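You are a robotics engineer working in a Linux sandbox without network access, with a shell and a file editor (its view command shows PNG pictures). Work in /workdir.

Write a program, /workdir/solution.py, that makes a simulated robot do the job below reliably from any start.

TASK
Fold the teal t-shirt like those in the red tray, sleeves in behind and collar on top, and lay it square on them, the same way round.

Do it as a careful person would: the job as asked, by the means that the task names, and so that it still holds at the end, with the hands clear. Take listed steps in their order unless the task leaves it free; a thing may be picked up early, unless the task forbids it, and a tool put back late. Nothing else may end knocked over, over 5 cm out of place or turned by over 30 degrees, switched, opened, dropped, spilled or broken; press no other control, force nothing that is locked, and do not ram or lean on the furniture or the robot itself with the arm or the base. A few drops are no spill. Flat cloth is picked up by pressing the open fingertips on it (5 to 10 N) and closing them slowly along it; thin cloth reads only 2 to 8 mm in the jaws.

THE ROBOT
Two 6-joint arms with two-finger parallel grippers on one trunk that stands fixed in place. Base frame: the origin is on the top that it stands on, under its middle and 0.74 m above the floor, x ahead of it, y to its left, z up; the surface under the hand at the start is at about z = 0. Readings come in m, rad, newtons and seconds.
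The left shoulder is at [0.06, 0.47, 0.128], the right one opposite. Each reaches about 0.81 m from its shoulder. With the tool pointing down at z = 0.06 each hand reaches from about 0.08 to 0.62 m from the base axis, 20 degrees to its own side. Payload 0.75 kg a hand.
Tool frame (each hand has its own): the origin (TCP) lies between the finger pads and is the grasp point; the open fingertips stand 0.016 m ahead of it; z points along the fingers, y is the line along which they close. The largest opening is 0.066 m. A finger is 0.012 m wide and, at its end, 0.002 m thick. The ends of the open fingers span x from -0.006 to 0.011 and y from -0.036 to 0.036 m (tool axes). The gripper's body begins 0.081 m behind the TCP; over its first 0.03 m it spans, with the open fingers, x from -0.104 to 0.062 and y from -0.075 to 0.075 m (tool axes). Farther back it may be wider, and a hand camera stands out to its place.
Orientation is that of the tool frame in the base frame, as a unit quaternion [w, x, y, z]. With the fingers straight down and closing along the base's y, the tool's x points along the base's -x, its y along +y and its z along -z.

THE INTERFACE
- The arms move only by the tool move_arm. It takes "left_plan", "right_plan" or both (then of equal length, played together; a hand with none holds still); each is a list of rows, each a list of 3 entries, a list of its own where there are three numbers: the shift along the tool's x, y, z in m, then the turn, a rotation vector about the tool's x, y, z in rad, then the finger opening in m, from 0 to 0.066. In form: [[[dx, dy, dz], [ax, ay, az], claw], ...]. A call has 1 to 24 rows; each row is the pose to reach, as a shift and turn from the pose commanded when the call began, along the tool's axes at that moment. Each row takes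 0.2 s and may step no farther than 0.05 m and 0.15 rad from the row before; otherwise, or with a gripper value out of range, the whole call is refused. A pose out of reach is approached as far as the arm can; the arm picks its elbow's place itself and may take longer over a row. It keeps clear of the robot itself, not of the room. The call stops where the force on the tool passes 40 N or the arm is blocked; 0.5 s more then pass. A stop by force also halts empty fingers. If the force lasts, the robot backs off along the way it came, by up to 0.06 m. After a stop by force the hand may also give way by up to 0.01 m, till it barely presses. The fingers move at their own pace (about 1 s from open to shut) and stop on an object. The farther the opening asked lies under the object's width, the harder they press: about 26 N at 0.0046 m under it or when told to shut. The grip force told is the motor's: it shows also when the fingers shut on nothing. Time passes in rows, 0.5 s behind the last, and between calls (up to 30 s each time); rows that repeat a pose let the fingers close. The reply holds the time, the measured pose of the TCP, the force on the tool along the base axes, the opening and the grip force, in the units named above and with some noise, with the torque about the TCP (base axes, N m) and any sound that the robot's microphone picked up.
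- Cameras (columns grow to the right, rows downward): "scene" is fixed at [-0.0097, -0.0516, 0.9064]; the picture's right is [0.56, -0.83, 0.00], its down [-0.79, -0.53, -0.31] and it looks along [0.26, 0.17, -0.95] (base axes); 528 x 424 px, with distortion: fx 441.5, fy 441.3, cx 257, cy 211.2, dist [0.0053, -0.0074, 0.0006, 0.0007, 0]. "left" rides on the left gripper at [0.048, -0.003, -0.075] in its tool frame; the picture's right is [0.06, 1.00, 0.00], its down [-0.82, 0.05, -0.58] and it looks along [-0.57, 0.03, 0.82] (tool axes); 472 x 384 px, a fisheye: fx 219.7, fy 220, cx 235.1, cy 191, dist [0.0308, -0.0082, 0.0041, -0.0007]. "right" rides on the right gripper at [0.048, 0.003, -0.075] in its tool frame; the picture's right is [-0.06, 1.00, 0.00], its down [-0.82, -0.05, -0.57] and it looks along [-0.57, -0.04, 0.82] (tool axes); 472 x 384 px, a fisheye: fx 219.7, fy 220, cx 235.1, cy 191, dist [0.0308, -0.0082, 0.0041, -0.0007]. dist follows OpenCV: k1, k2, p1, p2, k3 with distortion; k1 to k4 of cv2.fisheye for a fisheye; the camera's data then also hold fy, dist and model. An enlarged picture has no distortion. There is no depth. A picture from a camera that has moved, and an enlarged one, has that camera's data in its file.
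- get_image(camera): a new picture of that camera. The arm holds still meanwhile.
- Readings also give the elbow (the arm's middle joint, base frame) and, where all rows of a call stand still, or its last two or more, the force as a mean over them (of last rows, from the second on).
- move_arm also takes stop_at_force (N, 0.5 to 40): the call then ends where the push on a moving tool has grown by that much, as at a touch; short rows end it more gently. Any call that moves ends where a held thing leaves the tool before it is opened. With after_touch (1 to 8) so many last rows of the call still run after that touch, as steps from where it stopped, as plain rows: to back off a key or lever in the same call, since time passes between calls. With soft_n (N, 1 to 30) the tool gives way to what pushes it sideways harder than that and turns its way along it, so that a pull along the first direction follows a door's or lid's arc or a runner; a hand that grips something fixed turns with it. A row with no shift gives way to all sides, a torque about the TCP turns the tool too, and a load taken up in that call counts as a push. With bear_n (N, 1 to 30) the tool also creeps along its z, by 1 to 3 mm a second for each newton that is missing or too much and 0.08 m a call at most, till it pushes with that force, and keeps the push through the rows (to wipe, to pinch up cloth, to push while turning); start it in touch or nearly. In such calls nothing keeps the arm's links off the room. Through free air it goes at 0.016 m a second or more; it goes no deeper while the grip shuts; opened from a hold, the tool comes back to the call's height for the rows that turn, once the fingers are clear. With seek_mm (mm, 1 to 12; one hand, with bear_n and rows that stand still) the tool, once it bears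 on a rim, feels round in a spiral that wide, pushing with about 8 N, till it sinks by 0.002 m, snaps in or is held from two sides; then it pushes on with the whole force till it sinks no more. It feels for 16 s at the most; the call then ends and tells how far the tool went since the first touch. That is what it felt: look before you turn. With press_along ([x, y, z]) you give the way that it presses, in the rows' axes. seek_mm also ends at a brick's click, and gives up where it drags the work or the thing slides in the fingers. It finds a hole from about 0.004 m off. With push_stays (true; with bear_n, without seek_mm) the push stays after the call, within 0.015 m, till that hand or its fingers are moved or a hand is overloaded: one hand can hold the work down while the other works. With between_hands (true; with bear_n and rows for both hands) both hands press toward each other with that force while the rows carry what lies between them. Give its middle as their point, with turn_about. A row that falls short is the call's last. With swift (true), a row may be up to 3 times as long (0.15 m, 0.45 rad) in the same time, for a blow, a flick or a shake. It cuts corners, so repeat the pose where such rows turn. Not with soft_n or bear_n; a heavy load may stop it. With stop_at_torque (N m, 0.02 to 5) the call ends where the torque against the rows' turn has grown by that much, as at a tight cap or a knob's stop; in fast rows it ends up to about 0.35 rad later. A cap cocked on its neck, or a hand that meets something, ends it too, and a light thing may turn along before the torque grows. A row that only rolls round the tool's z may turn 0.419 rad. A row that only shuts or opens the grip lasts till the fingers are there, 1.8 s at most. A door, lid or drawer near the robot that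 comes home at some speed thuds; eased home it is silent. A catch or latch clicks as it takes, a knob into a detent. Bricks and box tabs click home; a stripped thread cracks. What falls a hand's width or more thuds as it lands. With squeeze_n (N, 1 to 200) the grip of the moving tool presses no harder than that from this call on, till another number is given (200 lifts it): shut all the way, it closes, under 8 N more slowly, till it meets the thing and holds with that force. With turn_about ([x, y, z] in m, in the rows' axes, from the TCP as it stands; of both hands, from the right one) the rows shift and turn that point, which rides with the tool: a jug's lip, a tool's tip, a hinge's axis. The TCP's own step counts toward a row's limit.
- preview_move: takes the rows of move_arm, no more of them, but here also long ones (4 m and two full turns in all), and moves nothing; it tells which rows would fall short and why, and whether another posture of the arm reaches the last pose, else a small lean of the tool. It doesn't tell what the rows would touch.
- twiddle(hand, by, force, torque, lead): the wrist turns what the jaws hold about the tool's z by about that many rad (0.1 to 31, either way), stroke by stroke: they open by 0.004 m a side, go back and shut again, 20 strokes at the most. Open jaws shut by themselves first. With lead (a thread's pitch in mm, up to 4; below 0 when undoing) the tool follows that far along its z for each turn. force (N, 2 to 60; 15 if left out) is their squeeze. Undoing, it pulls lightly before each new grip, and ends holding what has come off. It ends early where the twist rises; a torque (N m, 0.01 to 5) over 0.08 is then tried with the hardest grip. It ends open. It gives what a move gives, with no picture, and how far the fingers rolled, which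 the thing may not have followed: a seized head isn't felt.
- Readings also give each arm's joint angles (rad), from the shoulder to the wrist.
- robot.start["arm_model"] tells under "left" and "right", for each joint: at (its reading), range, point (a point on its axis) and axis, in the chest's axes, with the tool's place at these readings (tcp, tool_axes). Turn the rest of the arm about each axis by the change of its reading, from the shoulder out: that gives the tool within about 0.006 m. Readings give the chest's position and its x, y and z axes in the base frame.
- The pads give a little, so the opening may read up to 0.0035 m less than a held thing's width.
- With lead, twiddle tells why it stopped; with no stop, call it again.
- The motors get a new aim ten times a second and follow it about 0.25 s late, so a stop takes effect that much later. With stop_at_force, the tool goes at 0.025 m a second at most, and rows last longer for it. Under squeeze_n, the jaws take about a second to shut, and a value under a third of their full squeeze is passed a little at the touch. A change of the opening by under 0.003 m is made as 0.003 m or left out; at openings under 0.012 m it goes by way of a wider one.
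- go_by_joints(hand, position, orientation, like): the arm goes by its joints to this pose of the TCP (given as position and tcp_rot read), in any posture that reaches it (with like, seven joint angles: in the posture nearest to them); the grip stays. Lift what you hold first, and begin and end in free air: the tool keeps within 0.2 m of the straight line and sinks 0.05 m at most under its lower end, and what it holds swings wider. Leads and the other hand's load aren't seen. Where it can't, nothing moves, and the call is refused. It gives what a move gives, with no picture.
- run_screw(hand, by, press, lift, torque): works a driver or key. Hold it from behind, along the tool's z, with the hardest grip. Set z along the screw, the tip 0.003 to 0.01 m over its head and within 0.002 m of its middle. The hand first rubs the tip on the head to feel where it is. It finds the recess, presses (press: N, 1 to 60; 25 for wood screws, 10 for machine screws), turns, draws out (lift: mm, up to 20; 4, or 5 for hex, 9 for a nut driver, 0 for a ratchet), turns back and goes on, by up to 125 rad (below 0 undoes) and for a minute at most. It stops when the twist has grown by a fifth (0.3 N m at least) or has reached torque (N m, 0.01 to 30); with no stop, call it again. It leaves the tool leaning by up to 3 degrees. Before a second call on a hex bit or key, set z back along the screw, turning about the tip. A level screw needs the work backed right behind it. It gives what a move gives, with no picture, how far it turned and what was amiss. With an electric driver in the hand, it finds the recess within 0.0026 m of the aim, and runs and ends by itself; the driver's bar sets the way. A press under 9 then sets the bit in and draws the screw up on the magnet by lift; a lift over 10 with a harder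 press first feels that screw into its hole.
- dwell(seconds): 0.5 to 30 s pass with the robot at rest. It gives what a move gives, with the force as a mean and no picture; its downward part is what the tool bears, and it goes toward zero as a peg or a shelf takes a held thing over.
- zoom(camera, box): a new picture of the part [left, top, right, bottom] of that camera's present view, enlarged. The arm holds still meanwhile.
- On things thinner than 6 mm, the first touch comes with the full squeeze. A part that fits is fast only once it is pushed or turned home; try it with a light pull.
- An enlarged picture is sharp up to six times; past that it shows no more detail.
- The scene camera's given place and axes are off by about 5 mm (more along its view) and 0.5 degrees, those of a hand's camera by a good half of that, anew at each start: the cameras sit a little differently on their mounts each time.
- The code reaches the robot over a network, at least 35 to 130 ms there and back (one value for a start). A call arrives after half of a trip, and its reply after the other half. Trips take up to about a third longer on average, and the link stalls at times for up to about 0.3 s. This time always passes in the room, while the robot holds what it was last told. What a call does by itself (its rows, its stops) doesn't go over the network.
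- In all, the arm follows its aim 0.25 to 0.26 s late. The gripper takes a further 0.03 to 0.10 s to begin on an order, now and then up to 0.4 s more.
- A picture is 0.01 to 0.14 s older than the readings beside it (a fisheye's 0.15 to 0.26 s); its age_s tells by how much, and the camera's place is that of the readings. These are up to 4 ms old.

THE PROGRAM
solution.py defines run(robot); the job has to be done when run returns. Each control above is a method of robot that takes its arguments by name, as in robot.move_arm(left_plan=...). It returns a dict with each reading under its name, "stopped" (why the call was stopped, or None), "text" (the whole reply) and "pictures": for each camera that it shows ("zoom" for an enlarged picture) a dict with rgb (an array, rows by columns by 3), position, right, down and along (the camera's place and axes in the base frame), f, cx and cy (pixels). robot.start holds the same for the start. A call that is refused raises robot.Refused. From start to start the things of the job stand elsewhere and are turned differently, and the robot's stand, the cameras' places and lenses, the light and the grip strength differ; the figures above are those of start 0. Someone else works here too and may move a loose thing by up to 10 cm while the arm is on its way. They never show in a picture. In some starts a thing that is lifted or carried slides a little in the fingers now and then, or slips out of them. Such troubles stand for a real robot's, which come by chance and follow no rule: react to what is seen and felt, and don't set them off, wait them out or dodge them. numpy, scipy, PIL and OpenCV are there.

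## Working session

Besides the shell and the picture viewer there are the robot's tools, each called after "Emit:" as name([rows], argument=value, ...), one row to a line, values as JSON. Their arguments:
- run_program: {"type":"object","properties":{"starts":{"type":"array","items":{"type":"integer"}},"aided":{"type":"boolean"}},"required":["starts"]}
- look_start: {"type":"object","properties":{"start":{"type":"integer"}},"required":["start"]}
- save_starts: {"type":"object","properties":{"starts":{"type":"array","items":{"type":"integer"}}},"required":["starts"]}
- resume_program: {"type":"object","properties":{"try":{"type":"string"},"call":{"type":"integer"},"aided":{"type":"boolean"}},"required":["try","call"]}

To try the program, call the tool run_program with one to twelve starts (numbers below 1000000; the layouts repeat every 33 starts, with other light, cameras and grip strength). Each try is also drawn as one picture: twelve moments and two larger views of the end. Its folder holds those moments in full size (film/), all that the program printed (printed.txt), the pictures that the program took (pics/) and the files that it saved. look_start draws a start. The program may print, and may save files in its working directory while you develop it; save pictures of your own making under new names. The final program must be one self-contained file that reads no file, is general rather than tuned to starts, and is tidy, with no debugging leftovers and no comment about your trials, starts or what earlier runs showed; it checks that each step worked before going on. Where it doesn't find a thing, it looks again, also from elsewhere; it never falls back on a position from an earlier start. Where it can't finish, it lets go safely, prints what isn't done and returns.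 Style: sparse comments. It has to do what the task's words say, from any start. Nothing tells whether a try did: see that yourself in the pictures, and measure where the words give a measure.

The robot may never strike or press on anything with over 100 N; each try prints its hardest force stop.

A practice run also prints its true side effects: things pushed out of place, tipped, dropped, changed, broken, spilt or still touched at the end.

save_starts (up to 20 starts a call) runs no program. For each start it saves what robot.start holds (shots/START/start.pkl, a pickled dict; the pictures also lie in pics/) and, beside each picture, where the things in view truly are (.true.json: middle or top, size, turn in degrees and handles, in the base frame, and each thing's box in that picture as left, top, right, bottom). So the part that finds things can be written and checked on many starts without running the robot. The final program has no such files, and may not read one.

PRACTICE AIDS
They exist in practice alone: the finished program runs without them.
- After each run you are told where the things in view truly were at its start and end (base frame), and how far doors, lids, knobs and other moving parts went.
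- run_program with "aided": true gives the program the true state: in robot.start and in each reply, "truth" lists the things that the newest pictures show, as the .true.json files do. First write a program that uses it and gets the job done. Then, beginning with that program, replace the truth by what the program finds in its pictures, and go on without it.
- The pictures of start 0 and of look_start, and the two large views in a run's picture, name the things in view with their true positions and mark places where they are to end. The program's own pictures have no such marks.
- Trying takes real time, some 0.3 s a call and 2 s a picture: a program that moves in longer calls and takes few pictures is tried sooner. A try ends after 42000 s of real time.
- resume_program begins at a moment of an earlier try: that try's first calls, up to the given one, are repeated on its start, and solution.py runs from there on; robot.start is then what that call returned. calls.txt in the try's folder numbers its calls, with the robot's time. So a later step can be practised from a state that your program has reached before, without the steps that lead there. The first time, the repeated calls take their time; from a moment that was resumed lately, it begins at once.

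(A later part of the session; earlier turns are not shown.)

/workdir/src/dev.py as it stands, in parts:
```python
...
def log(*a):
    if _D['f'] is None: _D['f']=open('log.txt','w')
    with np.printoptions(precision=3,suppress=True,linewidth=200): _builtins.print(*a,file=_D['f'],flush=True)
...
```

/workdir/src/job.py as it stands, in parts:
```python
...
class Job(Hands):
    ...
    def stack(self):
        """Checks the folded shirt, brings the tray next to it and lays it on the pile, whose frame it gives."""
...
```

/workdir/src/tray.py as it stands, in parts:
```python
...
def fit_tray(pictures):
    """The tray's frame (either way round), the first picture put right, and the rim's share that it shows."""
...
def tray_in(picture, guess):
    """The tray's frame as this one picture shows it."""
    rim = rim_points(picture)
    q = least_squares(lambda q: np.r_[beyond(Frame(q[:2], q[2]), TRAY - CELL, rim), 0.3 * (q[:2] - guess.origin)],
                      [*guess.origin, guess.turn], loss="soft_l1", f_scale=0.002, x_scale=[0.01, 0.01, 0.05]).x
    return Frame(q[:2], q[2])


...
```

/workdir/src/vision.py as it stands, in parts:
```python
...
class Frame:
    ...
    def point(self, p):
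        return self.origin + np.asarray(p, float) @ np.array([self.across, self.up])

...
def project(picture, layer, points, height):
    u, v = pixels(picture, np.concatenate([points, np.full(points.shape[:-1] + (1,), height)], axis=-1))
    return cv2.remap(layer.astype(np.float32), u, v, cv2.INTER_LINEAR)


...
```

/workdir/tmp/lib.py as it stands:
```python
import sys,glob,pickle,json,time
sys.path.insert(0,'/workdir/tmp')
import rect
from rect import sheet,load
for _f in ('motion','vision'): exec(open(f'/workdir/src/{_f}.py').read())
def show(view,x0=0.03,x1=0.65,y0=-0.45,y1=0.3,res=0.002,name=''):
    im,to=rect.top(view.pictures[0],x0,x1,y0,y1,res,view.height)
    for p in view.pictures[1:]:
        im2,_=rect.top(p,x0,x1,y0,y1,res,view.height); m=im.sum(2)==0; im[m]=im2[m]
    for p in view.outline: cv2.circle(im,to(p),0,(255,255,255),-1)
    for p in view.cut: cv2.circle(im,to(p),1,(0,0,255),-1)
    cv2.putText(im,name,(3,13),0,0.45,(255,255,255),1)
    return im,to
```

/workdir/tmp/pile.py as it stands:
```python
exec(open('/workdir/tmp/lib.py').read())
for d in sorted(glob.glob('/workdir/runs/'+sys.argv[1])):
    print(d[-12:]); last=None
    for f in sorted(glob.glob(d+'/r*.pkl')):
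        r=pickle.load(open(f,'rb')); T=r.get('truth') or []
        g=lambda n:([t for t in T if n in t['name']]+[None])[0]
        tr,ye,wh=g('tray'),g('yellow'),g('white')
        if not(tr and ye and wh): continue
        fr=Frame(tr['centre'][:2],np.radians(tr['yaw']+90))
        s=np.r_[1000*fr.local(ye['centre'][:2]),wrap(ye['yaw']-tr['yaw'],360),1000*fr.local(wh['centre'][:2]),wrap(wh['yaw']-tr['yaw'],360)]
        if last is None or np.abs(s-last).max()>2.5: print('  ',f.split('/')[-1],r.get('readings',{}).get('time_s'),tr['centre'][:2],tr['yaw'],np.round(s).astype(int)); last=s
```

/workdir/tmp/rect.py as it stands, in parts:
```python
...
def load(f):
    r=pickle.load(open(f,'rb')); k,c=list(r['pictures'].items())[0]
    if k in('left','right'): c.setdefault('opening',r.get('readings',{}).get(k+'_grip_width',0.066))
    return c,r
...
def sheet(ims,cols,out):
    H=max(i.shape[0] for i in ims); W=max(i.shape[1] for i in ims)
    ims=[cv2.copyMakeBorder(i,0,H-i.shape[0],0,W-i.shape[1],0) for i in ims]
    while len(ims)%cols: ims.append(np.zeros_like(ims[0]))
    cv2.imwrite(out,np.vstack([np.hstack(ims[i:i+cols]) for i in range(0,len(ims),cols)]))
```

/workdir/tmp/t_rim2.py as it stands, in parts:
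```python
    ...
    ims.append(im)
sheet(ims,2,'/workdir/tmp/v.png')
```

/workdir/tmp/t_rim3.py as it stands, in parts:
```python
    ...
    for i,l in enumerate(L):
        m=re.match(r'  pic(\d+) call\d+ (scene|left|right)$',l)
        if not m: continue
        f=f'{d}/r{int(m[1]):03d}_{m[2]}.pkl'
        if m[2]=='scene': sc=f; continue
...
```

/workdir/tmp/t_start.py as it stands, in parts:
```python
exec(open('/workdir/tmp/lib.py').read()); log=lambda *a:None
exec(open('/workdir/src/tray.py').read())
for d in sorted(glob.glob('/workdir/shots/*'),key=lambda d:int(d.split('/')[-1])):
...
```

```bash
cd /workdir; for s in 363 370 378 386 389 390; do echo == $s; grep -E '^LOOK (s|folded|pile)|^flat|MISSED|SETB|FAULT|GAVE|steer|drag|  rim|  tray|stopped' runs/022_start$s/log.txt | grep -v TEXT | sed -E 's/(  tray \[[^]]*\] [-0-9.]*) \[.*\] \[/\1 [/' | cut -c1-150; done | head -230
```

```text
== 363
  tray [ 0.156 -0.228] 172.1 [468, 414] 0.96
  rim [-0.08   0.142] [ 0.36 -0.26] -0.3 47 -0.00041015317186940403
  tray [ 0.342 -0.256] 160.0 [425, 382] 0.85
  rim [-0.08   0.142] [ 0.36 -0.26] -1.15 45 -0.0005602201602609158
  tray [ 0.339 -0.248] 101.3 [436, 431] 0.89
  rim [-0.08   0.142] [ 0.36 -0.26] -1.15 49 -0.0025007536648930517
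  tray [ 0.366 -0.241] 41.3 [395, 368] 0.8
  rim [-0.08   0.142] [ 0.36 -0.26] -0.8 34 0.0019854410552777313
  tray [ 0.37  -0.253] 0.8 [452, 393] 0.93
  rim [-0.08   0.142] [ 0.34 -0.35] -0.02 40 0.0031241677374610616
  tray [ 0.353 -0.336] 4.1 [464, 281] 0.94
LOOK s 0.0288 1 hem 0.0 ['heaped'] {}
LOOK s 0.0964 1 hem 0.93335027 ['heaped', 'spread'] {}
flat 0.1334871 sun 0.0 [0.177 0.057] 0.07281742041985603
LOOK s 0.1381 1 hem 0.96748686 ['heaped', 'spread', 'laid'] {}
flat 0.004595197 sun 0.0024262618 [0.077 0.076] 0.012615402443674484
LOOK s 0.0774 1 hem 0.64506793 ['heaped', 'spread', 'laid', 'sideways'] {}
LOOK s 0.0759 1 hem 0.755936 ['spread', 'laid', 'sideways', 'spread'] {}
LOOK s 0.0431 1 hem 0.6305351 ['laid', 'sideways', 'spread', 'spread'] {}
LOOK s 0.0908 1 hem 0.66744006 ['sideways', 'spread', 'spread', 'spread'] {}
LOOK s 0.0882 1 hem 0.67291343 ['spread', 'spread', 'spread', 'spread'] {}
LOOK s 0.0735 1 hem 0.6747821 ['spread', 'spread', 'spread', 'spread'] {}
LOOK s 0.0971 1 hem 0.92099047 ['spread', 'spread', 'spread', 'spread'] {}
flat 0.13297473 sun 0.0 [0.18  0.081] -0.02134766332871635
LOOK s 0.1329 1 hem 0.9046154 ['spread', 'spread', 'spread', 'laid'] {}
flat 0.007457159 sun 0.0023571602 [0.086 0.073] 0.02148796272955542
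LOOK s 0.0884 1 hem 0.96259964 ['spread', 'spread', 'laid', 'sideways'] {}
flat 0.1308704 sun 0.0 [0.323 0.245] -1.5717976382630479
LOOK s 0.0602 1 hem 0.67864925 ['spread', 'laid', 'sideways', 'spread'] {}
LOOK s 0.0395 1 hem 0.56093484 ['laid', 'sideways', 'spread', 'spread'] {}
LOOK s 0.0384 1 hem 0.5108077 ['sideways', 'spread', 'spread', 'spread'] {}
LOOK s 0.0808 1 hem 0.5563749 ['spread', 'spread', 'spread', 'spread'] {}
LOOK s 0.0962 1 hem 0.8730448 ['spread', 'spread', 'spread', 'spread'] {}
flat 0.123067185 sun 0.0 [0.165 0.062] -0.007811795156123918
LOOK s 0.134 1 hem 0.9163151 ['spread', 'spread', 'spread', 'laid'] {}
flat 0.0113282 sun 0.0 [0.078 0.074] 0.01204370332761797
drag tops [0.412 0.406] gap 0.1307692277316657 panel [0.012 0.108] -0.023072827890143977
LOOK folded 0.0378 1 bundle [0.241 0.09 ] 3.6 [0.189 0.199] 0.013 -0.017 0.0062 {}
  tray [ 0.355 -0.332] 4.2 [450, 284] 0.92
  rim [-0.08   0.142] [ 0.36  -0.177] -0.1 40 0.007459667484079807
  tray [ 0.363 -0.185] 179.2 [448, 441] 0.92
  steer -0.085 [-0.009 -0.004] 3.5 share 0.47
  steer -0.104 [0.003 0.008] 8.6 share 0.41
LOOK pile 0.0418 2 INSPECT [ 0.002 -0.001] -5.2 [0.188 0.221] off 0.013 out 0.01 {}
  rim [0.08  0.142] [ 0.36 -0.26] 1.15 38 0.005327634005604293
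  tray [ 0.348 -0.256] 63.8 [217, 265] 0.44
  rim [0.08  0.142] [ 0.36 -0.26] 1.15 22 -0.00897207951081673
  tray [ 0.371 -0.234] 120.9 [209, 268] 0.42
  rim [0.08  0.142] [ 0.36 -0.26] 0.97 25 0.00034996102096906956
  tray [ 0.356 -0.244] 171.2 [273, 323] 0.55
  rim [-0.08   0.142] [ 0.158 -0.214] 0.02 20 -0.010274515434353204
  tray [ 0.17  -0.195] 164.3 [260, 309] 0.53
  rim [-0.08   0.142] [ 0.158 -0.214] 0.18 14 -0.018350250583094155
  tray [ 0.169 -0.197] 164.3 [265, 307] 0.53
== 370
  tray [ 0.184 -0.208] 11.9 [457, 458] 0.94
  rim [-0.08   0.142] [ 0.36 -0.26] 0.3 40 0.005665689444734126
  tray [ 0.358 -0.252] 29.3 [422, 430] 0.85
  rim [0.08  0.142] [ 0.36 -0.26] 1.15 38 0.0016978864143901568
  tray [ 0.359 -0.267] 91.6 [468, 486] 0.96
  rim [0.08  0.142] [ 0.36 -0.26] 1.15 45 -0.004492520070923406
  tray [ 0.359 -0.263] 153.9 [429, 453] 0.88
  rim [-0.08   0.142] [ 0.34 -0.35] 0.54 36 -0.009612986933266204
  tray [ 0.348 -0.347] 3.3 [461, 492] 0.94
LOOK s 0.0285 1 hem 0.0 ['heaped'] {}
LOOK s 0.0933 1 hem 0.94401634 ['heaped', 'spread'] {}
flat 0.14009704 sun 0.0 [0.195 0.047] 0.11546579933366738
LOOK s 0.1431 1 hem 0.9615444 ['heaped', 'spread', 'laid'] {}
flat 0.0035240455 sun 0.0014438163 [0.088 0.077] -0.011989649043975472
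LOOK s 0.0684 1 hem 0.5784033 ['heaped', 'spread', 'laid', 'sideways'] {}
LOOK s 0.0907 1 hem 0.9366221 ['spread', 'laid', 'sideways', 'spread'] {}
flat 0.14811532 sun 0.0 [0.191 0.062] -0.03981821381684535
LOOK s 0.1364 1 hem 0.98659426 ['laid', 'sideways', 'spread', 'laid'] {}
flat 0.00270831 sun 0.0 [0.088 0.086] -0.03161282509151171
drag tops [0.403 0.411] gap 0.12820235178973288 panel [0.006 0.115] 0.030759526070469168
LOOK folded 0.0384 1 bundle [0.278 0.084] -1.2 [0.198 0.192] 0.012 -0.013 0.0036 {}
SETBACK the folded shirt is not square 291.8 None
  tray [ 0.347 -0.347] 3.2 [465, 487] 0.95
LOOK s 0.0388 1 hem 0.5271515 ['heaped'] {}
LOOK s 0.0683 1 hem 0.74987453 ['heaped', 'spread'] {}
LOOK s 0.086 1 hem 0.68796283 ['heaped', 'spread', 'spread'] {}
LOOK s 0.0591 1 hem 0.5548769 ['heaped', 'spread', 'spread', 'spread'] {}
LOOK s 0.1054 1 hem 0.7411306 ['spread', 'spread', 'spread', 'spread'] {}
LOOK s 0.0628 1 hem 0.5487427 ['spread', 'spread', 'spread', 'spread'] {}
LOOK s 0.0796 1 hem 0.7383946 ['spread', 'spread', 'spread', 'spread'] {}
LOOK s 0.0452 1 hem 0.6684425 ['spread', 'spread', 'spread', 'spread'] {}
LOOK s 0.099 1 hem 0.67298424 ['spread', 'spread', 'spread', 'spread'] {}
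LOOK s 0.078 1 hem 0.720846 ['spread', 'spread', 'spread', 'spread'] {}
LOOK s 0.0702 1 hem 0.60398453 ['spread', 'spread', 'spread', 'spread'] {}
LOOK s 0.0987 1 hem 0.8922898 ['spread', 'spread', 'spread', 'spread'] {}
flat 0.124019586 sun 0.0 [0.18 0.09] -0.01821971105891475
LOOK s 0.135 1 hem 0.9531236 ['spread', 'spread', 'spread', 'laid'] {}
flat 0.0031593877 sun 0.0 [0.083 0.083] 0.010328305685526886
drag tops [0.412 0.406] gap 0.14792135146578048 panel [0.009 0.107] 0.017946790889285413
LOOK folded 0.0434 1 bundle [0.254 0.084] 5.4 [0.206 0.214] 0.008 -0.024 0.0053 {}
  tray [ 0.346 -0.347] 3.2 [462, 488] 0.95
  rim [-0.08   0.142] [ 0.36  -0.187] -0.08 40 -0.008383261153248153
  tray [ 0.36  -0.205] 176.1 [439, 486] 0.91
  steer -0.085 [-0.015 -0.01 ] -3.3 share 0.47
  steer -0.104 [-0.005 -0.004] -1.0 share 0.47
LOOK pile 0.0397 1 INSPECT [ 0.005 -0.005] 0.4 [0.198 0.204] off 0.016 out 0.01 {}
  rim [-0.08   0.142] [ 0.36 -0.26] -1.15 39 -0.009283586489785861
  tray [ 0.361 -0.264] 113.7 [350, 371] 0.71
  rim [-0.08   0.142] [ 0.36 -0.26] -1.15 37 -0.009824358482204448
  tray [ 0.355 -0.265] 50.9 [316, 337] 0.64
  rim [-0.08   0.142] [ 0.36 -0.26] -0.76 31 -0.003130833386204762
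  tray [ 0.348 -0.27 ] 11.5 [304, 391] 0.63
  rim [-0.08   0.142] [ 0.185 -0.194] 0.01 38 0.0053304494260197205
  tray [ 0.19  -0.194] 9.9 [368, 411] 0.76
== 378
  tray [ 0.18  -0.214] 11.1 [431, 468] 0.88
  rim [-0.08   0.142] [ 0.36 -0.26] 0.3 38 -0.00395252367299237
  tray [ 0.346 -0.248] 26.7 [306, 379] 0.61
  rim [0.08  0.142] [ 0.36 -0.26] 1.15 30 -0.0024020918402689884
  tray [ 0.355 -0.271] 88.3 [359, 343] 0.74
  rim [0.08  0.142] [ 0.36 -0.26] 1.15 47 -0.004417907060803056
  tray [ 0.364 -0.254] 150.9 [334, 317] 0.68
  rim [-0.08   0.142] [ 0.34 -0.35] 0.59 37 -0.008144621526816914
  tray [ 0.343 -0.347] 2.9 [324, 179] 0.66
LOOK s 0.0306 1 hem 0.0 ['heaped'] {}
LOOK s 0.0945 1 hem 0.94461995 ['heaped', 'spread'] {}
flat 0.13614582 sun 0.0 [0.187 0.058] 0.12412216238124742
LOOK s 0.1437 1 hem 0.96656144 ['heaped', 'spread', 'laid'] {}
flat 0.0041901884 sun 0.001732039 [0.083 0.096] -0.019080536327654905
LOOK s 0.0699 1 hem 0.5839686 ['heaped', 'spread', 'laid', 'sideways'] {}
LOOK s 0.0944 1 hem 0.9490126 ['spread', 'laid', 'sideways', 'spread'] {}
flat 0.13510093 sun 0.0 [0.206 0.083] 0.04707835476215844
LOOK s 0.1369 1 hem 0.97913444 ['laid', 'sideways', 'spread', 'laid'] {}
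flat 0.0058386466 sun 0.0 [0.085 0.094] 0.01769572242638118
drag tops [0.417 0.403] gap 0.14480928322756642 panel [-0.001  0.108] 0.01281981047290115
LOOK folded 0.0435 1 bundle [0.241 0.093] -2.9 [0.193 0.223] 0.016 -0.012 0.0049 {}
  tray [ 0.343 -0.348] 2.8 [318, 178] 0.66
  rim [-0.08   0.142] [ 0.36  -0.179] -0.06 47 9.758433310255721e-05
  tray [ 0.35  -0.195] 175.4 [251, 409] 0.51
  steer -0.085 [-0.001 -0.01 ] -4.7 share 0.4
  steer -0.104 [ 0.001 -0.001] 0.9 share 0.41
LOOK pile 0.0409 2 INSPECT [ 0.005 -0.002] 0.2 [0.184 0.22 ] off 0.008 out 0.013 {}
  rim [-0.08   0.142] [ 0.36 -0.26] -1.15 44 -0.003425387324939591
  tray [ 0.351 -0.25 ] 111.7 [281, 278] 0.57
  rim [-0.08   0.142] [ 0.36 -0.26] -1.15 39 -0.010977775847691967
  tray [ 0.348 -0.261] 48.0 [257, 300] 0.52
  rim [-0.08   0.142] [ 0.36 -0.26] -0.72 30 0.0019166333380450096
  tray [ 0.347 -0.262] 10.6 [285, 369] 0.58
  rim [-0.08   0.142] [ 0.18 -0.2 ] 0.01 39 0.0005825116095443117
  tray [ 0.177 -0.196] 7.0 [325, 388] 0.66
== 386
  tray [0.341 0.386] 18.9 [415, 440] 0.85
LOOK s 0.0287 1 hem 0.0 ['heaped'] {}
LOOK s 0.0941 2 hem 0.8816313 ['heaped', 'spread'] {}
flat 0.14220174 sun 0.0 [ 0.205 -0.114] -0.0007641825264093928
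LOOK s 0.1384 2 hem 0.9214947 ['heaped', 'spread', 'laid'] {}
flat 0.0044847177 sun 0.0 [ 0.09  -0.082] -0.007879405415352193
drag tops [0.419 0.396] gap 0.14173801036890563 panel [-0.003  0.098] -0.01538340178059494
LOOK folded 0.0445 1 bundle [ 0.239 -0.092] -4.9 [0.204 0.219] 0.019 -0.02 0.0068 {}
  tray [0.34  0.385] 18.8 [422, 441] 0.86
  rim [0.08  0.142] [0.36  0.175] -0.41 43 0.001363477814893932
  tray [0.362 0.194] 179.4 [442, 500] 0.91
  steer -0.085 [-0.002  0.004] 4.4 share 0.4
  steer -0.104 [0.001 0.009] -0.2 share 0.4
LOOK pile 0.047 1 INSPECT [-0.003  0.005] -3.1 [0.209 0.223] off 0.019 out 0.012 {}
  rim [0.08  0.142] [0.354 0.383] 0.42 41 0.004439381728307795
  tray [0.359 0.368] 19.9 [290, 341] 0.59
== 389
  tray [0.314 0.324] 27.6 [362, 322] 0.72
  rim [0.08  0.142] [0.34 0.35] -0.56 28 -0.014223999849204624
  tray [0.35  0.347] 176.9 [403, 346] 0.83
LOOK s 0.0281 1 hem 0.0 ['heaped'] {}
LOOK s 0.0943 1 hem 0.90696037 ['heaped', 'spread'] {}
flat 0.14987005 sun 0.0 [ 0.202 -0.113] 0.012187291757149898
LOOK s 0.1364 1 hem 0.8916408 ['heaped', 'spread', 'laid'] {}
flat 0.003622591 sun 0.0 [ 0.084 -0.086] 0.046516800556424834
  mv72 t=105.2 w=1333 n=1 stopped in row 1 (right hand): the held thing left the tool; the commanded pose is now the measured one | r [0.144, -0.242, 
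drag tops [0.418 0.4  ] gap 0.14944234724830022 panel [0.012 0.111] 0.012819810472900706
LOOK folded 0.0412 1 bundle [ 0.244 -0.067] 11.8 [0.189 0.215] 0.01 -0.011 0.0038 {}
  tray [0.351 0.348] 176.9 [397, 339] 0.81
  rim [0.08  0.142] [0.36  0.217] 0.07 35 0.0029132910299968784
  tray [0.352 0.229] 3.5 [393, 500] 0.8
  steer -0.085 [-0.007 -0.003] 1.4 share 0.36
  steer -0.104 [-0.005 -0.   ] -4.5 share 0.49
LOOK pile 0.043 1 INSPECT [-0.001 -0.004] 0.6 [0.194 0.219] off 0.008 out 0.01 {}
  rim [-0.08   0.142] [0.322 0.312] 0.5 38 -4.915813798024582e-05
  tray [0.313 0.299] 29.0 [314, 283] 0.63
== 390
  tray [0.282 0.244] 3.5 [423, 490] 0.87
  rim [0.08  0.142] [0.34 0.35] -0.08 34 -0.012712845554400276
  tray [0.35  0.341] 176.6 [432, 392] 0.89
LOOK s 0.0283 2 hem 0.0 ['heaped'] {}
LOOK s 0.0985 1 hem 0.9376843 ['heaped', 'spread'] {}
flat 0.1371208 sun 0.0 [ 0.194 -0.087] -0.024904830352833564
LOOK s 0.1443 1 hem 0.95662963 ['heaped', 'spread', 'laid'] {}
flat 0.0041326955 sun 0.0 [ 0.085 -0.099] 0.02839551635705293
drag tops [0.421 0.408] gap 0.12716558237412046 panel [0.013 0.12 ] 0.020509944139446734
LOOK folded 0.0427 1 bundle [ 0.264 -0.071] 4.9 [0.206 0.208] 0.01 -0.026 0.0061 {}
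  tray [0.351 0.34 ] 176.5 [411, 394] 0.84
  rim [0.08  0.142] [0.36  0.207] 0.08 37 -0.004778395285625681
  tray [0.355 0.219] 3.3 [407, 493] 0.83
  steer -0.085 [-0.011 -0.014] -1.9 share 0.44
  steer -0.104 [-0.008 -0.002] -7.8 share 0.48
LOOK pile 0.0432 2 INSPECT [-0.008 -0.002] -1.5 [0.202 0.214] off 0.017 out 0.011 {}
  rim [0.08  0.142] [0.282 0.244] 0.0 32 -0.014522658400351565
  tray [0.291 0.237] 1.6 [372, 387] 0.76
```

View /workdir/runs/022_start363/film.png

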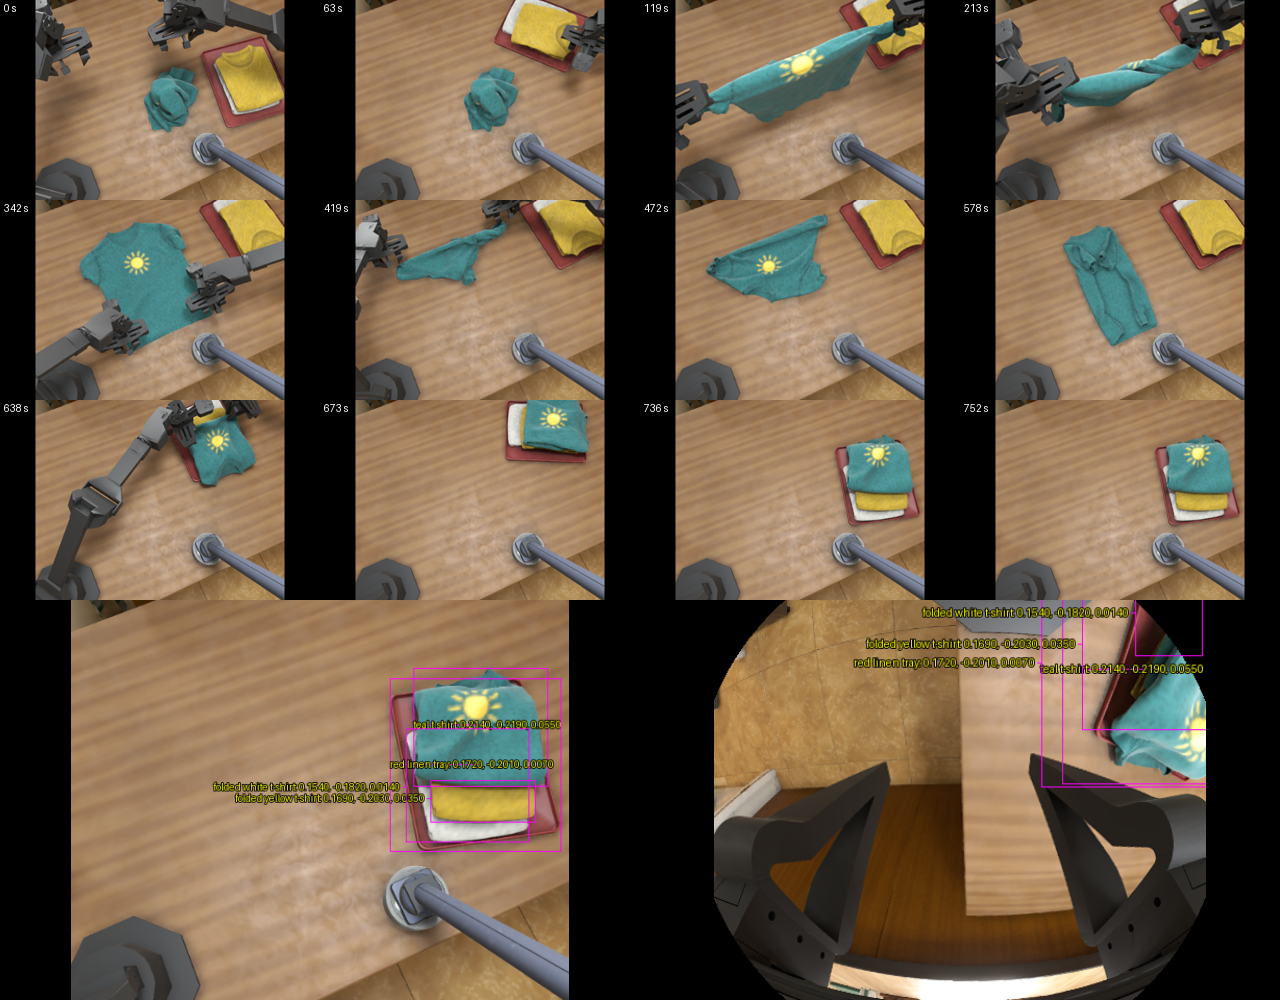

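```bash
cd /workdir && for s in 363 378; do echo == $s; n=$(grep -n INSPECT runs/022_start$s/log.txt | head -1 | cut -d: -f1); tail -n +$n runs/022_start$s/log.txt | grep -v TEXT | grep -v '  tray' | cut -c1-135; done | head -150
```

```text
== 363
LOOK pile 0.0418 2 INSPECT [ 0.002 -0.001] -5.2 [0.188 0.221] off 0.013 out 0.01 {}
  pic114 call440 Vpile
  mv440 t=657.7 w=11088 n=8  | r [0.247, -0.52, 0.2] e[-3, 0, 0] r0 F[0, 1, 2] g66.0/0
  mv441 t=658.4 w=11090 n=0  | r [0.248, -0.52, 0.199] e[-2, 0, -1] r0 F[0, 0, 2] g66.0/0
  pic115 call442 end
  pic116 call443 Zend
  mv444 t=661.5 w=11099 n=12  | r [0.218, -0.266, 0.109] e[-2, 1, 3] r0 F[0, 0, 2] g31.9/0
  pic117 call445 right
  rim [0.08  0.142] [ 0.36 -0.26] 1.15 38 0.005327634005604293
  mv446 t=663.1 w=11117 n=4  | r [0.216, -0.265, 0.02] e[-1, 2, 4] r0 F[-4, -4, 23] g31.2/0
  mv447 t=663.8 w=11132 n=1  | r [0.215, -0.265, 0.02] e[0, 0, -1] r0 F[0, -1, 10] g31.9/0
  mv448 t=665.0 w=11154 n=1  | r [0.217, -0.265, 0.02] e[1, 0, 0] r2 F[2, 2, 7] g4.1/28
  mv449 t=667.5 w=11204 n=10  | r [0.372, -0.427, 0.02] e[-3, 0, -2] r3 F[-5, 0, 5] g4.1/29
  mv450 t=669.4 w=11236 n=1  | r [0.373, -0.428, 0.02] e[-2, -1, -2] r4 F[1, -2, 5] g17.3/0
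  mv451 t=670.3 w=11252 n=2  | r [0.368, -0.428, 0.051] e[-7, -1, -11] r4 F[0, 0, -4] g18.0/0
  mv452 t=672.1 w=11264 n=6  | r [0.243, -0.515, 0.196] e[-7, 5, -4] r4 F[2, -1, 0] g18.0/0
  mv453 t=672.9 w=11266 n=0  | r [0.247, -0.519, 0.196] e[-3, 1, -5] r1 F[-2, 1, -1] g18.0/0
  pic118 call454 scene
  mv455 t=675.0 w=11272 n=7  | r [0.343, -0.272, 0.342] e[0, 0, -7] r1 F[-4, -2, -3] g66.0/0
  pic119 call456 right
  mv457 t=678.0 w=11282 n=9  | r [0.356, -0.422, 0.105] e[-4, -2, -1] r1 F[1, 0, 2] g32.2/0
  pic120 call458 right
  rim [0.08  0.142] [ 0.36 -0.26] 1.15 22 -0.00897207951081673
  mv459 t=679.5 w=11300 n=4  | r [0.363, -0.418, 0.022] e[1, -3, 6] r1 F[-3, -4, 28] g30.5/0
  mv460 t=680.5 w=11323 n=1  | r [0.364, -0.418, 0.023] e[0, -1, -1] r1 F[0, -1, 9] g31.9/0
  mv461 t=686.0 w=11506 n=1  | r [0.363, -0.414, 0.023] e[0, 3, 0] r2 F[1, 0, 7] g5.3/28
  mv462 t=688.4 w=11571 n=9  | r [0.512, -0.32, 0.022] e[0, -8, 0] r4 F[-5, -3, 9] g6.7/28
  mv463 t=689.3 w=11619 n=1  | r [0.514, -0.319, 0.022] e[2, -8, 0] r1 F[-2, -3, 9] g17.3/0
  mv464 t=690.4 w=11653 n=2  | r [0.508, -0.316, 0.041] e[-3, -4, -21] r2 F[1, 0, -3] g17.8/0
  mv465 t=692.8 w=11669 n=9  | r [0.248, -0.522, 0.198] e[-2, -2, -2] r1 F[2, 0, 1] g17.8/0
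  mv466 t=693.5 w=11671 n=0  | r [0.248, -0.52, 0.198] e[-2, 1, -2] r1 F[0, 0, 1] g17.8/0
  pic121 call467 scene
  mv468 t=695.7 w=11684 n=7  | r [0.341, -0.271, 0.344] e[-2, 1, -6] r1 F[-4, -2, -3] g66.0/0
  pic122 call469 right
  mv470 t=698.2 w=11695 n=7  | r [0.512, -0.313, 0.102] e[-3, -1, -4] r1 F[-1, 0, 2] g31.9/0
  pic123 call471 right
  rim [0.08  0.142] [ 0.36 -0.26] 0.97 25 0.00034996102096906956
  mv472 t=699.7 w=11723 n=4  | r [0.519, -0.317, 0.022] e[3, -5, 6] r0 F[0, -2, 17] g31.7/0
  mv473 t=700.5 w=11756 n=1  | r [0.518, -0.317, 0.022] e[0, 0, -1] r0 F[-1, -1, 7] g31.7/0
  mv474 t=701.6 w=11803 n=1  | r [0.518, -0.316, 0.022] e[-1, 1, -1] r1 F[0, 0, 7] g3.8/30
  mv475 t=703.6 w=11856 n=7  | r [0.509, -0.191, 0.022] e[2, -7, 0] r3 F[-4, -4, 7] g4.3/29
  mv476 t=704.5 w=11880 n=1  | r [0.508, -0.189, 0.021] e[1, -5, -1] r1 F[-3, -4, 6] g18.2/0
  mv477 t=705.5 w=11905 n=2  | r [0.503, -0.188, 0.038] e[-4, -4, -24] r3 F[1, 0, -2] g18.5/0
  mv478 t=708.5 w=11922 n=12  | r [0.252, -0.517, 0.199] e[2, 3, -1] r0 F[3, -1, 1] g18.5/0
  mv479 t=709.3 w=11924 n=0  | r [0.25, -0.519, 0.198] e[0, 1, -2] r1 F[3, 0, 2] g18.5/0
  pic124 call480 scene
  mv481 t=711.4 w=11936 n=7  | r [0.34, -0.274, 0.343] e[-3, -2, -7] r1 F[-3, -2, -3] g65.8/0
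  pic125 call482 right
  mv483 t=713.8 w=11944 n=7  | r [0.482, -0.341, 0.1] e[-2, 0, -6] r1 F[1, 0, 2] g31.7/0
  pic126 call484 right
  rim [-0.08   0.142] [ 0.158 -0.214] 0.02 20 -0.010274515434353204
  mv485 t=715.3 w=11976 n=4  | r [0.482, -0.346, 0.024] e[4, -5, 8] r1 F[1, -2, 20] g31.9/1
  mv486 t=716.1 w=12022 n=1  | r [0.482, -0.346, 0.024] e[-1, 0, 0] r1 F[-1, 0, 8] g31.2/0
  mv487 t=721.7 w=12182 n=1  | r [0.48, -0.346, 0.024] e[-2, 0, -1] r0 F[-4, 0, 7] g6.5/12
  mv488 t=730.6 w=12580 n=9  | r [0.288, -0.31, 0.024] e[6, -2, 2] r2 F[7, 2, 11] g7.2/14
  mv489 t=731.5 w=12614 n=1  | r [0.287, -0.309, 0.023] e[5, -2, 1] r1 F[5, 2, 11] g17.5/0
  mv490 t=732.5 w=12663 n=2  | r [0.277, -0.312, 0.054] e[-5, -5, -8] r2 F[1, 0, -3] g18.0/0
  mv491 t=735.5 w=12696 n=12  | r [0.248, -0.52, 0.193] e[-2, 0, -7] r1 F[0, 0, -2] g18.0/0
  mv492 t=736.2 w=12700 n=0  | r [0.248, -0.52, 0.194] e[-2, 0, -6] r1 F[0, 0, -3] g18.0/0
  pic127 call493 scene
  mv494 t=738.8 w=12713 n=9  | r [0.154, -0.23, 0.344] e[1, -2, -6] r1 F[-1, -2, -4] g66.0/0
  pic128 call495 right
  mv496 t=741.4 w=12727 n=7  | r [0.286, -0.306, 0.106] e[-1, 1, 0] r0 F[0, 0, 2] g31.7/0
  pic129 call497 right
  rim [-0.08   0.142] [ 0.158 -0.214] 0.18 14 -0.018350250583094155
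  mv498 t=744.2 w=12742 n=10  | r [0.248, -0.519, 0.193] e[-2, 1, -7] r1 F[2, 0, -2] g31.7/0
  mv499 t=745.0 w=12746 n=0  | r [0.248, -0.52, 0.194] e[-2, 0, -6] r1 F[1, 0, -1] g31.7/0
  pic130 call500 scene
  mv501 t=747.8 w=12759 n=9  | r [0.162, -0.21, 0.345] e[-3, -2, -5] r1 F[-1, -2, -4] g65.5/0
  pic131 call502 right
  mv503 t=750.7 w=12776 n=9  | r [0.251, -0.519, 0.2] e[1, 1, 0] r0 F[0, -1, 2] g65.5/0
  mv504 t=751.5 w=12779 n=0  | r [0.25, -0.519, 0.198] e[0, 1, -2] r0 F[2, 0, 2] g65.5/0
  pic132 call505 end
  pic133 call506 Zend
== 378
LOOK pile 0.0409 2 INSPECT [ 0.005 -0.002] 0.2 [0.184 0.22 ] off 0.008 out 0.013 {}
  pic63 call232 Vpile
  mv232 t=382.8 w=4821 n=9  | r [0.251, -0.524, 0.194] e[1, -4, -6] r0 F[0, 0, 3] g65.9/0
  mv233 t=383.6 w=4823 n=0  | r [0.249, -0.52, 0.194] e[-1, 0, -6] r1 F[0, -1, -2] g65.9/0
  pic64 call234 end
  pic65 call235 Zend
  mv236 t=387.3 w=4835 n=12  | r [0.215, -0.103, 0.104] e[0, -3, -3] r1 F[-1, 1, 2] g31.2/0
  pic66 call237 right
  rim [-0.08   0.142] [ 0.36 -0.26] -1.15 44 -0.003425387324939591
  mv238 t=389.0 w=4856 n=4  | r [0.217, -0.1, 0.02] e[0, 0, 4] r0 F[-1, -2, 19] g30.9/0
  mv239 t=389.8 w=4886 n=1  | r [0.217, -0.1, 0.02] e[0, 0, -1] r0 F[-1, 2, 11] g31.0/0
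  mv240 t=391.1 w=4932 n=1  | r [0.219, -0.101, 0.02] e[2, 0, -1] r1 F[1, 1, 8] g3.7/32
  mv241 t=393.5 w=5010 n=9  | r [0.385, -0.097, 0.02] e[-8, 3, -2] r3 F[-6, -5, 7] g3.8/32
  mv242 t=395.4 w=5049 n=1  | r [0.385, -0.097, 0.021] e[-8, 3, -1] r3 F[-2, -2, 0] g17.8/0
  mv243 t=396.5 w=5083 n=2  | r [0.386, -0.104, 0.041] e[-6, -4, -21] r4 F[0, 2, -3] g17.8/0
  mv244 t=399.3 w=5132 n=11  | r [0.273, -0.531, 0.186] e[23, -11, -15] r3 F[3, -1, 0] g17.8/0
  mv245 t=400.3 w=5136 n=0  | r [0.252, -0.52, 0.197] e[2, 0, -3] r0 F[2, 0, 1] g17.8/0
  pic67 call246 scene
  mv247 t=402.6 w=5148 n=7  | r [0.344, -0.271, 0.342] e[1, 1, -8] r1 F[-4, -3, -4] g65.9/0
  pic68 call248 right
  mv249 t=405.3 w=5162 n=7  | r [0.375, -0.089, 0.103] e[-2, -1, -3] r1 F[0, 0, 2] g33.9/0
  pic69 call250 right
  rim [-0.08   0.142] [ 0.36 -0.26] -1.15 39 -0.010977775847691967
  mv251 t=407.0 w=5181 n=4  | r [0.377, -0.092, 0.02] e[-2, 2, 4] r0 F[-2, -3, 17] g31.5/2
  mv252 t=407.9 w=5211 n=1  | r [0.377, -0.092, 0.02] e[0, 0, -1] r0 F[3, 1, 12] g31.2/0
  mv253 t=409.1 w=5251 n=1  | r [0.381, -0.095, 0.02] e[4, -4, -1] r1 F[0, -2, 9] g3.8/32
  mv254 t=411.6 w=5339 n=9  | r [0.51, -0.209, 0.02] e[-5, 13, -2] r3 F[4, 5, 9] g3.8/32
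  mv255 t=413.4 w=5383 n=1  | r [0.509, -0.209, 0.021] e[-6, 13, -1] r4 F[-4, -3, 0] g17.8/0
  mv256 t=414.5 w=5426 n=2  | r [0.508, -0.224, 0.039] e[-7, -2, -23] r4 F[0, 0, -3] g17.8/0
  mv257 t=417.4 w=5485 n=11  | r [0.27, -0.535, 0.189] e[20, -15, -11] r4 F[3, -2, 1] g17.8/0
  mv258 t=418.3 w=5489 n=0  | r [0.252, -0.52, 0.197] e[2, 0, -3] r1 F[2, 0, 1] g17.8/0
  pic70 call259 scene
  mv260 t=420.6 w=5501 n=7  | r [0.342, -0.274, 0.343] e[-1, -2, -7] r1 F[-3, -3, -3] g65.9/0
  pic71 call261 right
  mv262 t=424.2 w=5520 n=11  | r [0.504, -0.209, 0.105] e[-1, 2, -1] r1 F[0, 0, 2] g31.2/0
  pic72 call263 right
  rim [-0.08   0.142] [ 0.36 -0.26] -0.72 30 0.0019166333380450096
  mv264 t=425.9 w=5551 n=4  | r [0.506, -0.208, 0.02] e[0, 2, 5] r0 F[1, 0, 16] g31.7/2
  mv265 t=426.7 w=5584 n=1  | r [0.506, -0.209, 0.02] e[0, 0, -1] r0 F[-4, -2, 7] g31.2/0
  mv266 t=428.1 w=5624 n=1  | r [0.506, -0.209, 0.02] e[0, -1, -1] r1 F[-3, -2, 8] g3.7/32
  mv267 t=430.0 w=5671 n=6  | r [0.508, -0.32, 0.02] e[-3, 8, -2] r4 F[6, 4, 8] g4.0/32
  mv268 t=431.5 w=5707 n=1  | r [0.508, -0.32, 0.021] e[-4, 8, -1] r4 F[-3, -1, -1] g17.8/0
  mv269 t=432.5 w=5741 n=2  | r [0.506, -0.33, 0.042] e[-5, -2, -20] r4 F[0, 0, -4] g17.8/0
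  mv270 t=435.6 w=5761 n=12  | r [0.26, -0.536, 0.192] e[10, -16, -8] r4 F[3, -2, 1] g17.8/0
  mv271 t=436.6 w=5766 n=0  | r [0.251, -0.521, 0.197] e[1, -1, -3] r0 F[4, -1, 0] g17.8/0
  pic73 call272 scene
  mv273 t=438.9 w=5777 n=7  | r [0.34, -0.272, 0.348] e[-3, -1, -2] r1 F[-3, -2, -4] g65.9/0
  pic74 call274 right
  mv275 t=442.0 w=5793 n=9  | r [0.502, -0.309, 0.105] e[1, 2, -1] r1 F[0, 1, 1] g32.5/0
  pic75 call276 right
  rim [-0.08   0.142] [ 0.18 -0.2 ] 0.01 39 0.0005825116095443117
  mv277 t=443.7 w=5826 n=4  | r [0.503, -0.311, 0.02] e[2, -1, 4] r1 F[1, -1, 14] g32.8/1
  mv278 t=444.5 w=5857 n=1  | r [0.503, -0.311, 0.02] e[0, 0, -1] r1 F[0, 0, 8] g32.3/0
  mv279 t=445.8 w=5903 n=1  | r [0.502, -0.311, 0.021] e[-1, 0, -1] r1 F[0, -1, 8] g3.7/32
  mv280 t=454.6 w=6022 n=9  | r [0.338, -0.248, 0.02] e[3, -1, -2] r1 F[6, 5, 6] g3.7/32
  mv281 t=455.7 w=6051 n=1  | r [0.338, -0.249, 0.02] e[3, -2, -2] r1 F[5, 3, 5] g17.3/0
  mv282 t=456.7 w=6078 n=2  | r [0.331, -0.25, 0.051] e[-3, -4, -11] r2 F[1, 1, -3] g17.8/0
  mv283 t=460.2 w=6097 n=14  | r [0.25, -0.519, 0.195] e[-1, 1, -5] r1 F[0, -1, -2] g17.8/0
  mv284 t=461.0 w=6102 n=0  | r [0.249, -0.52, 0.195] e[-1, 0, -5] r1 F[1, -1, -1] g17.8/0
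  pic76 call285 scene
  mv286 t=463.6 w=6114 n=8  | r [0.173, -0.215, 0.343] e[-1, -2, -7] r1 F[-2, -2, -4] g65.9/0
  pic77 call287 right
  mv288 t=466.4 w=6130 n=8  | r [0.249, -0.521, 0.201] e[-1, -1, 1] r1 F[0, -1, 2] g65.9/0
  mv289 t=467.3 w=6134 n=0  | r [0.249, -0.521, 0.199] e[-1, -1, -1] r1 F[1, 0, 3] g65.9/0
  pic78 call290 end
  pic79 call291 Zend
```

```bash
cd /workdir && cat > tmp/seq.py <<'EOF'
# tray-frame top views (scene + hand) at every find_tray
exec(open('/workdir/tmp/lib.py').read()); log=lambda *a:None
exec(open('/workdir/src/tray.py').read())
import re
ims=[]
for run in sys.argv[1].split(','):
    d='/workdir/runs/'+run; L=open(d+'/log.txt').read().split('\n'); sc=None; up=None
    for i,l in enumerate(L):
        m=re.match(r'  pic(\d+) call\d+ (scene|left|right)$',l)
        if not m: continue
        f=f'{d}/r{int(m[1]):03d}_{m[2]}.pkl'
        if m[2]=='scene': sc=f; continue
        if not L[i+1].startswith('  tray') or not int(sys.argv[2])<=int(m[1])<=int(sys.argv[3]): continue
        h,r=load(f); s,r2=load(sc); h=dict(h); s=dict(s); h.pop('masks',0); s.pop('masks',0)
        fr,h,share=fit_tray([h,s]); fs=tray_in(s,fr)
        st=np.arange(-.18,.18,.0016); P=np.stack(np.meshgrid(st,st),-1)
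        im=np.dstack([project(s,s['rgb'][...,k],fs.point(P),.035) for k in (2,1,0)]).astype(np.uint8).copy()
        im2=np.dstack([project(h,h['rgb'][...,k],fr.point(P),.035) for k in (2,1,0)]).astype(np.uint8)
        e=im.sum(2)==0; im[e]=im2[e]
        cv2.putText(im,f'{run[-3:]} p{m[1]} {np.degrees(fr.turn):.0f}',(3,13),0,.45,(255,255,255),1); ims.append(im)
sheet(ims,6,'/workdir/tmp/v.png')
EOF
rm -f tmp/v.png; python3 tmp/seq.py 022_start363,022_start378 0 999
```

```text
(no output)
```

View /workdir/tmp/v.png

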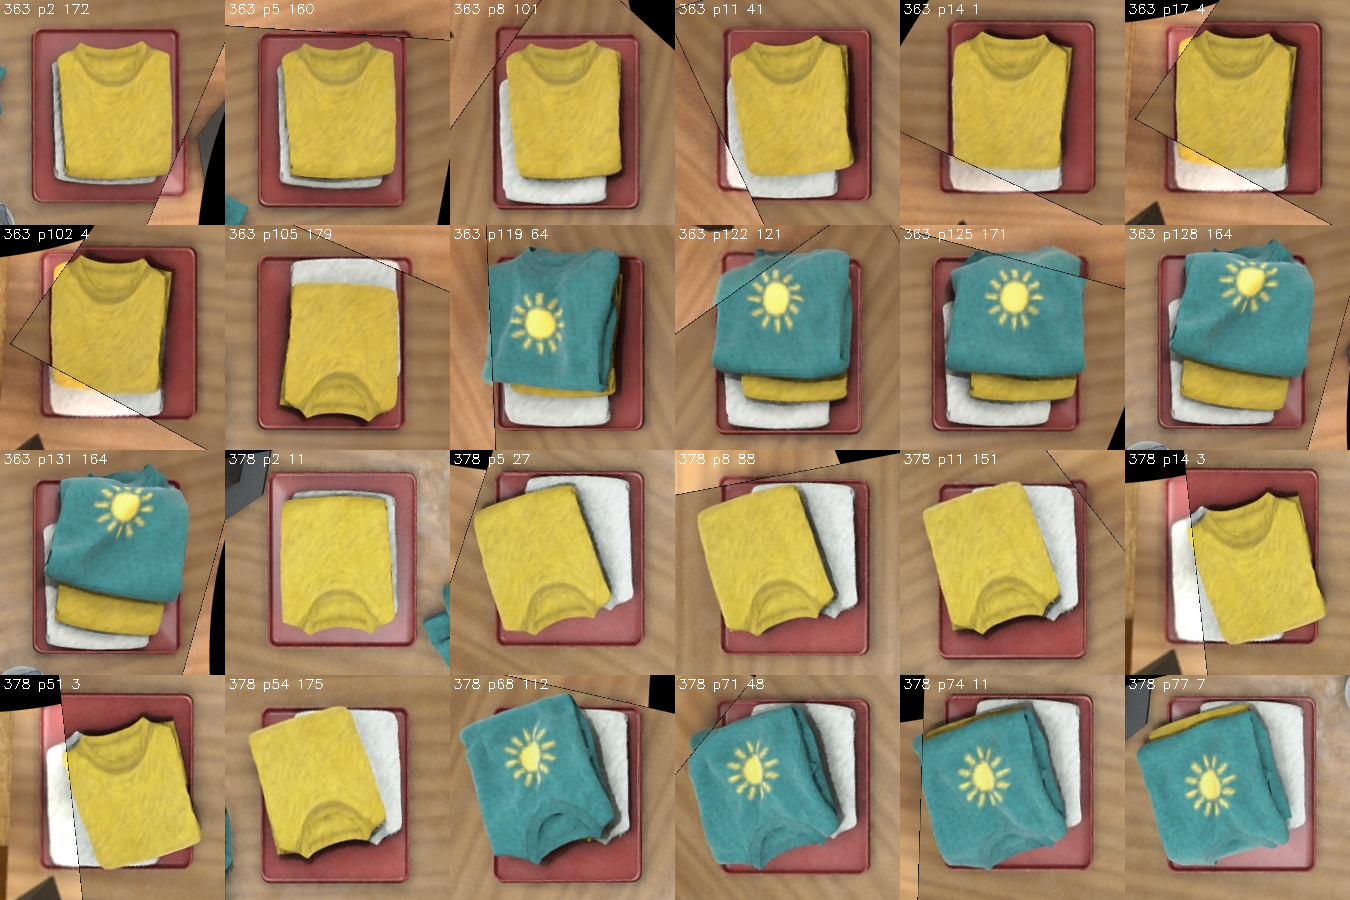

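```bash
cd /workdir && sed -i 's/np.abs(s-last).max()>2.5/np.abs((s-last)[[0,1,2,4,5]]).max()>5/' tmp/pile.py && python3 tmp/pile.py '01[2-9]_*' | cut -c1-100 | awk '/start/{h=$0;n=0;next}{n++; if(n==2){print h; print p}; if(n>=2)print; p=$0}' | head -70;  python3 tmp/pile.py '020_*' | cut -c1-100
```

```text
/013_start28
   r001_scene.pkl 2.4 [0.426, 0.372] 66.0 [-3  3  1  4 -3 -1]
   r037_scene.pkl 124.5 [0.324, 0.233] 97.0 [-1 -3  1  6  1 -1]
   r065_scene.pkl 207.2 [0.422, 0.368] 68.0 [-2 -5  0  3 -6 -2]
014_start116
   r001_scene.pkl 2.4 [0.321, 0.3] 86.0 [-3  3  1 -3  1 -1]
   r064_scene.pkl 187.9 [0.312, 0.156] 99.0 [45  3 20 17 -1  6]
015_start134
   r001_scene.pkl 4.2 [0.316, 0.333] 80.0 [-2  3  1 -5  2 -2]
   r052_laid.pkl 161.6 [0.306, 0.176] 93.0 [-3 13  1  2 14 -2]
   r061_scene.pkl 194.9 [0.322, 0.316] 71.0 [-7  7 -1 -1  3 -3]
015_start141
   r001_scene.pkl 4.0 [0.358, 0.31] 93.0 [-3  3  1  2  3 -2]
   r054_scene.pkl 166.7 [0.304, 0.216] 88.0 [ 0 12  1  2 10 -1]
015_start146
   r001_scene.pkl 4.1 [0.384, 0.352] 83.0 [-4  3  1 -6  2 -2]
   r050_laid.pkl 144.1 [0.309, 0.201] 89.0 [-6 34 -3 -6 27 -5]
   r059_scene.pkl 169.9 [0.397, 0.334] 73.0 [-13  30  -7  -2  23  -7]
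017_start207
   r001_scene.pkl 2.4 [0.358, 0.31] 93.0 [-3  3  1  2  3 -2]
   r063_scene.pkl 195.5 [0.351, 0.306] 91.0 [ 0 -4  2  5 -5 -1]
018_start237
   r001_scene.pkl 2.5 [0.367, 0.327] 104.0 [-3  2  2  6  4 -1]
   r047_laid.pkl 158.7 [0.365, 0.188] 87.0 [ -4 -18   2  -2   0  -1]
018_start245
   r001_scene.pkl 2.6 [0.384, 0.352] 83.0 [-4  3  1 -6  2 -2]
   r039_scene.pkl 159.6 [0.367, 0.146] 89.0 [-1 -4 -1 -1  1 -1]
018_start260
   r001_scene.pkl 2.4 [0.378, 0.358] 97.0 [-2  3  1  6  4 -1]
   r039_scene.pkl 141.8 [0.357, 0.221] 93.0 [-6 -2  1  1  1 -1]
019_start264
   r001_scene.pkl 2.9 [0.16, -0.234] -98.0 [-4  3  1 -6  2 -1]
   r006_scene.pkl 22.5 [0.309, -0.343] -158.0 [ 3 -7  2  0 -1 -1]
019_start267
   r001_scene.pkl 2.5 [0.354, 0.288] 107.0 [-3  3  2  3  3 -1]
   r062_scene.pkl 204.2 [0.358, 0.287] 111.0 [-1 -3  1  2 -2 -1]
019_start269
   r001_scene.pkl 2.4 [0.362, 0.263] 96.0 [-3  3  1  5  4 -1]
   r006_scene.pkl 21.9 [0.371, 0.355] 90.0 [ 0 -4  2  3 -2 -1]
019_start271
   r001_scene.pkl 3.0 [0.186, -0.215] -78.0 [-3  3  1  6  3 -1]
   r006_scene.pkl 25.0 [0.308, -0.322] -25.0 [-4  1  2  3 -4 -1]
019_start279
   r001_scene.pkl 2.8 [0.182, -0.217] -79.0 [-4  2  1  6  3 -1]
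   r006_scene.pkl 25.0 [0.312, -0.326] -25.0 [-5  1  2  2 -3  0]
019_start292
   r001_scene.pkl 2.6 [0.426, 0.372] 66.0 [-3  3  1  4 -3 -1]
   r039_scene.pkl 148.0 [0.352, 0.209] 99.0 [-3  2  1  6  4 -1]
   r057_scene.pkl 196.7 [0.44, 0.365] 64.0 [ 0 -3  2  5 -5 -1]
020_start297
   r001_scene.pkl 2.8 [0.16, -0.234] -98.0 [-4  3  1 -6  2 -1]
   r004_scene.pkl 17.8 [0.342, -0.271] -111.0 [ 2 -6  1  4 -3 -1]
020_start299
   r001_scene.pkl 2.3 [0.316, 0.333] 80.0 [-2  3  1 -5  2 -2]
020_start304
   r001_scene.pkl 2.8 [0.186, -0.215] -78.0 [-3  3  1  6  3 -1]
   r010_scene.pkl 51.4 [0.369, -0.258] 64.0 [-4  2  2  4 -3 -1]
   r013_scene.pkl 66.7 [0.349, -0.35] 94.0 [-3  2  1  4  3 -1]
   r196_scene.pkl 933.5 [0.359, -0.275] -39.0 [-3  1  1  2 -4 -2]
020_start305
   r001_scene.pkl 2.4 [0.413, 0.307] 92.0 [-3  3  1  2  3 -1]
   r131_scene.pkl 590.3 [0.402, 0.289] 87.0 [ 3 -8  0  3 -9 -3]
020_start309
   r001_scene.pkl 2.4 [0.411, 0.231] 94.0 [-3  3  1  3  3 -2]
020_start312
   r001_scene.pkl 2.8 [0.182, -0.217] -79.0 [-4  2  1  6  3 -1]
   r010_scene.pkl 56.2 [0.36, -0.271] 55.0 [-4  1  2  2 -4 -1]
   r013_scene.pkl 72.7 [0.344, -0.35] 91.0 [-3  2  2  1  2 -1]
   r107_scene.pkl 533.9 [0.357, -0.24] 87.0 [-11   2   8  -5   2   6]
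   r117_scene.pkl 572.7 [0.36, -0.264] -42.0 [-10   1   9  -5  -5   6]
   r120_scene.pkl 590.8 [0.366, -0.275] -75.0 [-7 -6  8 -5 -6  5]
```

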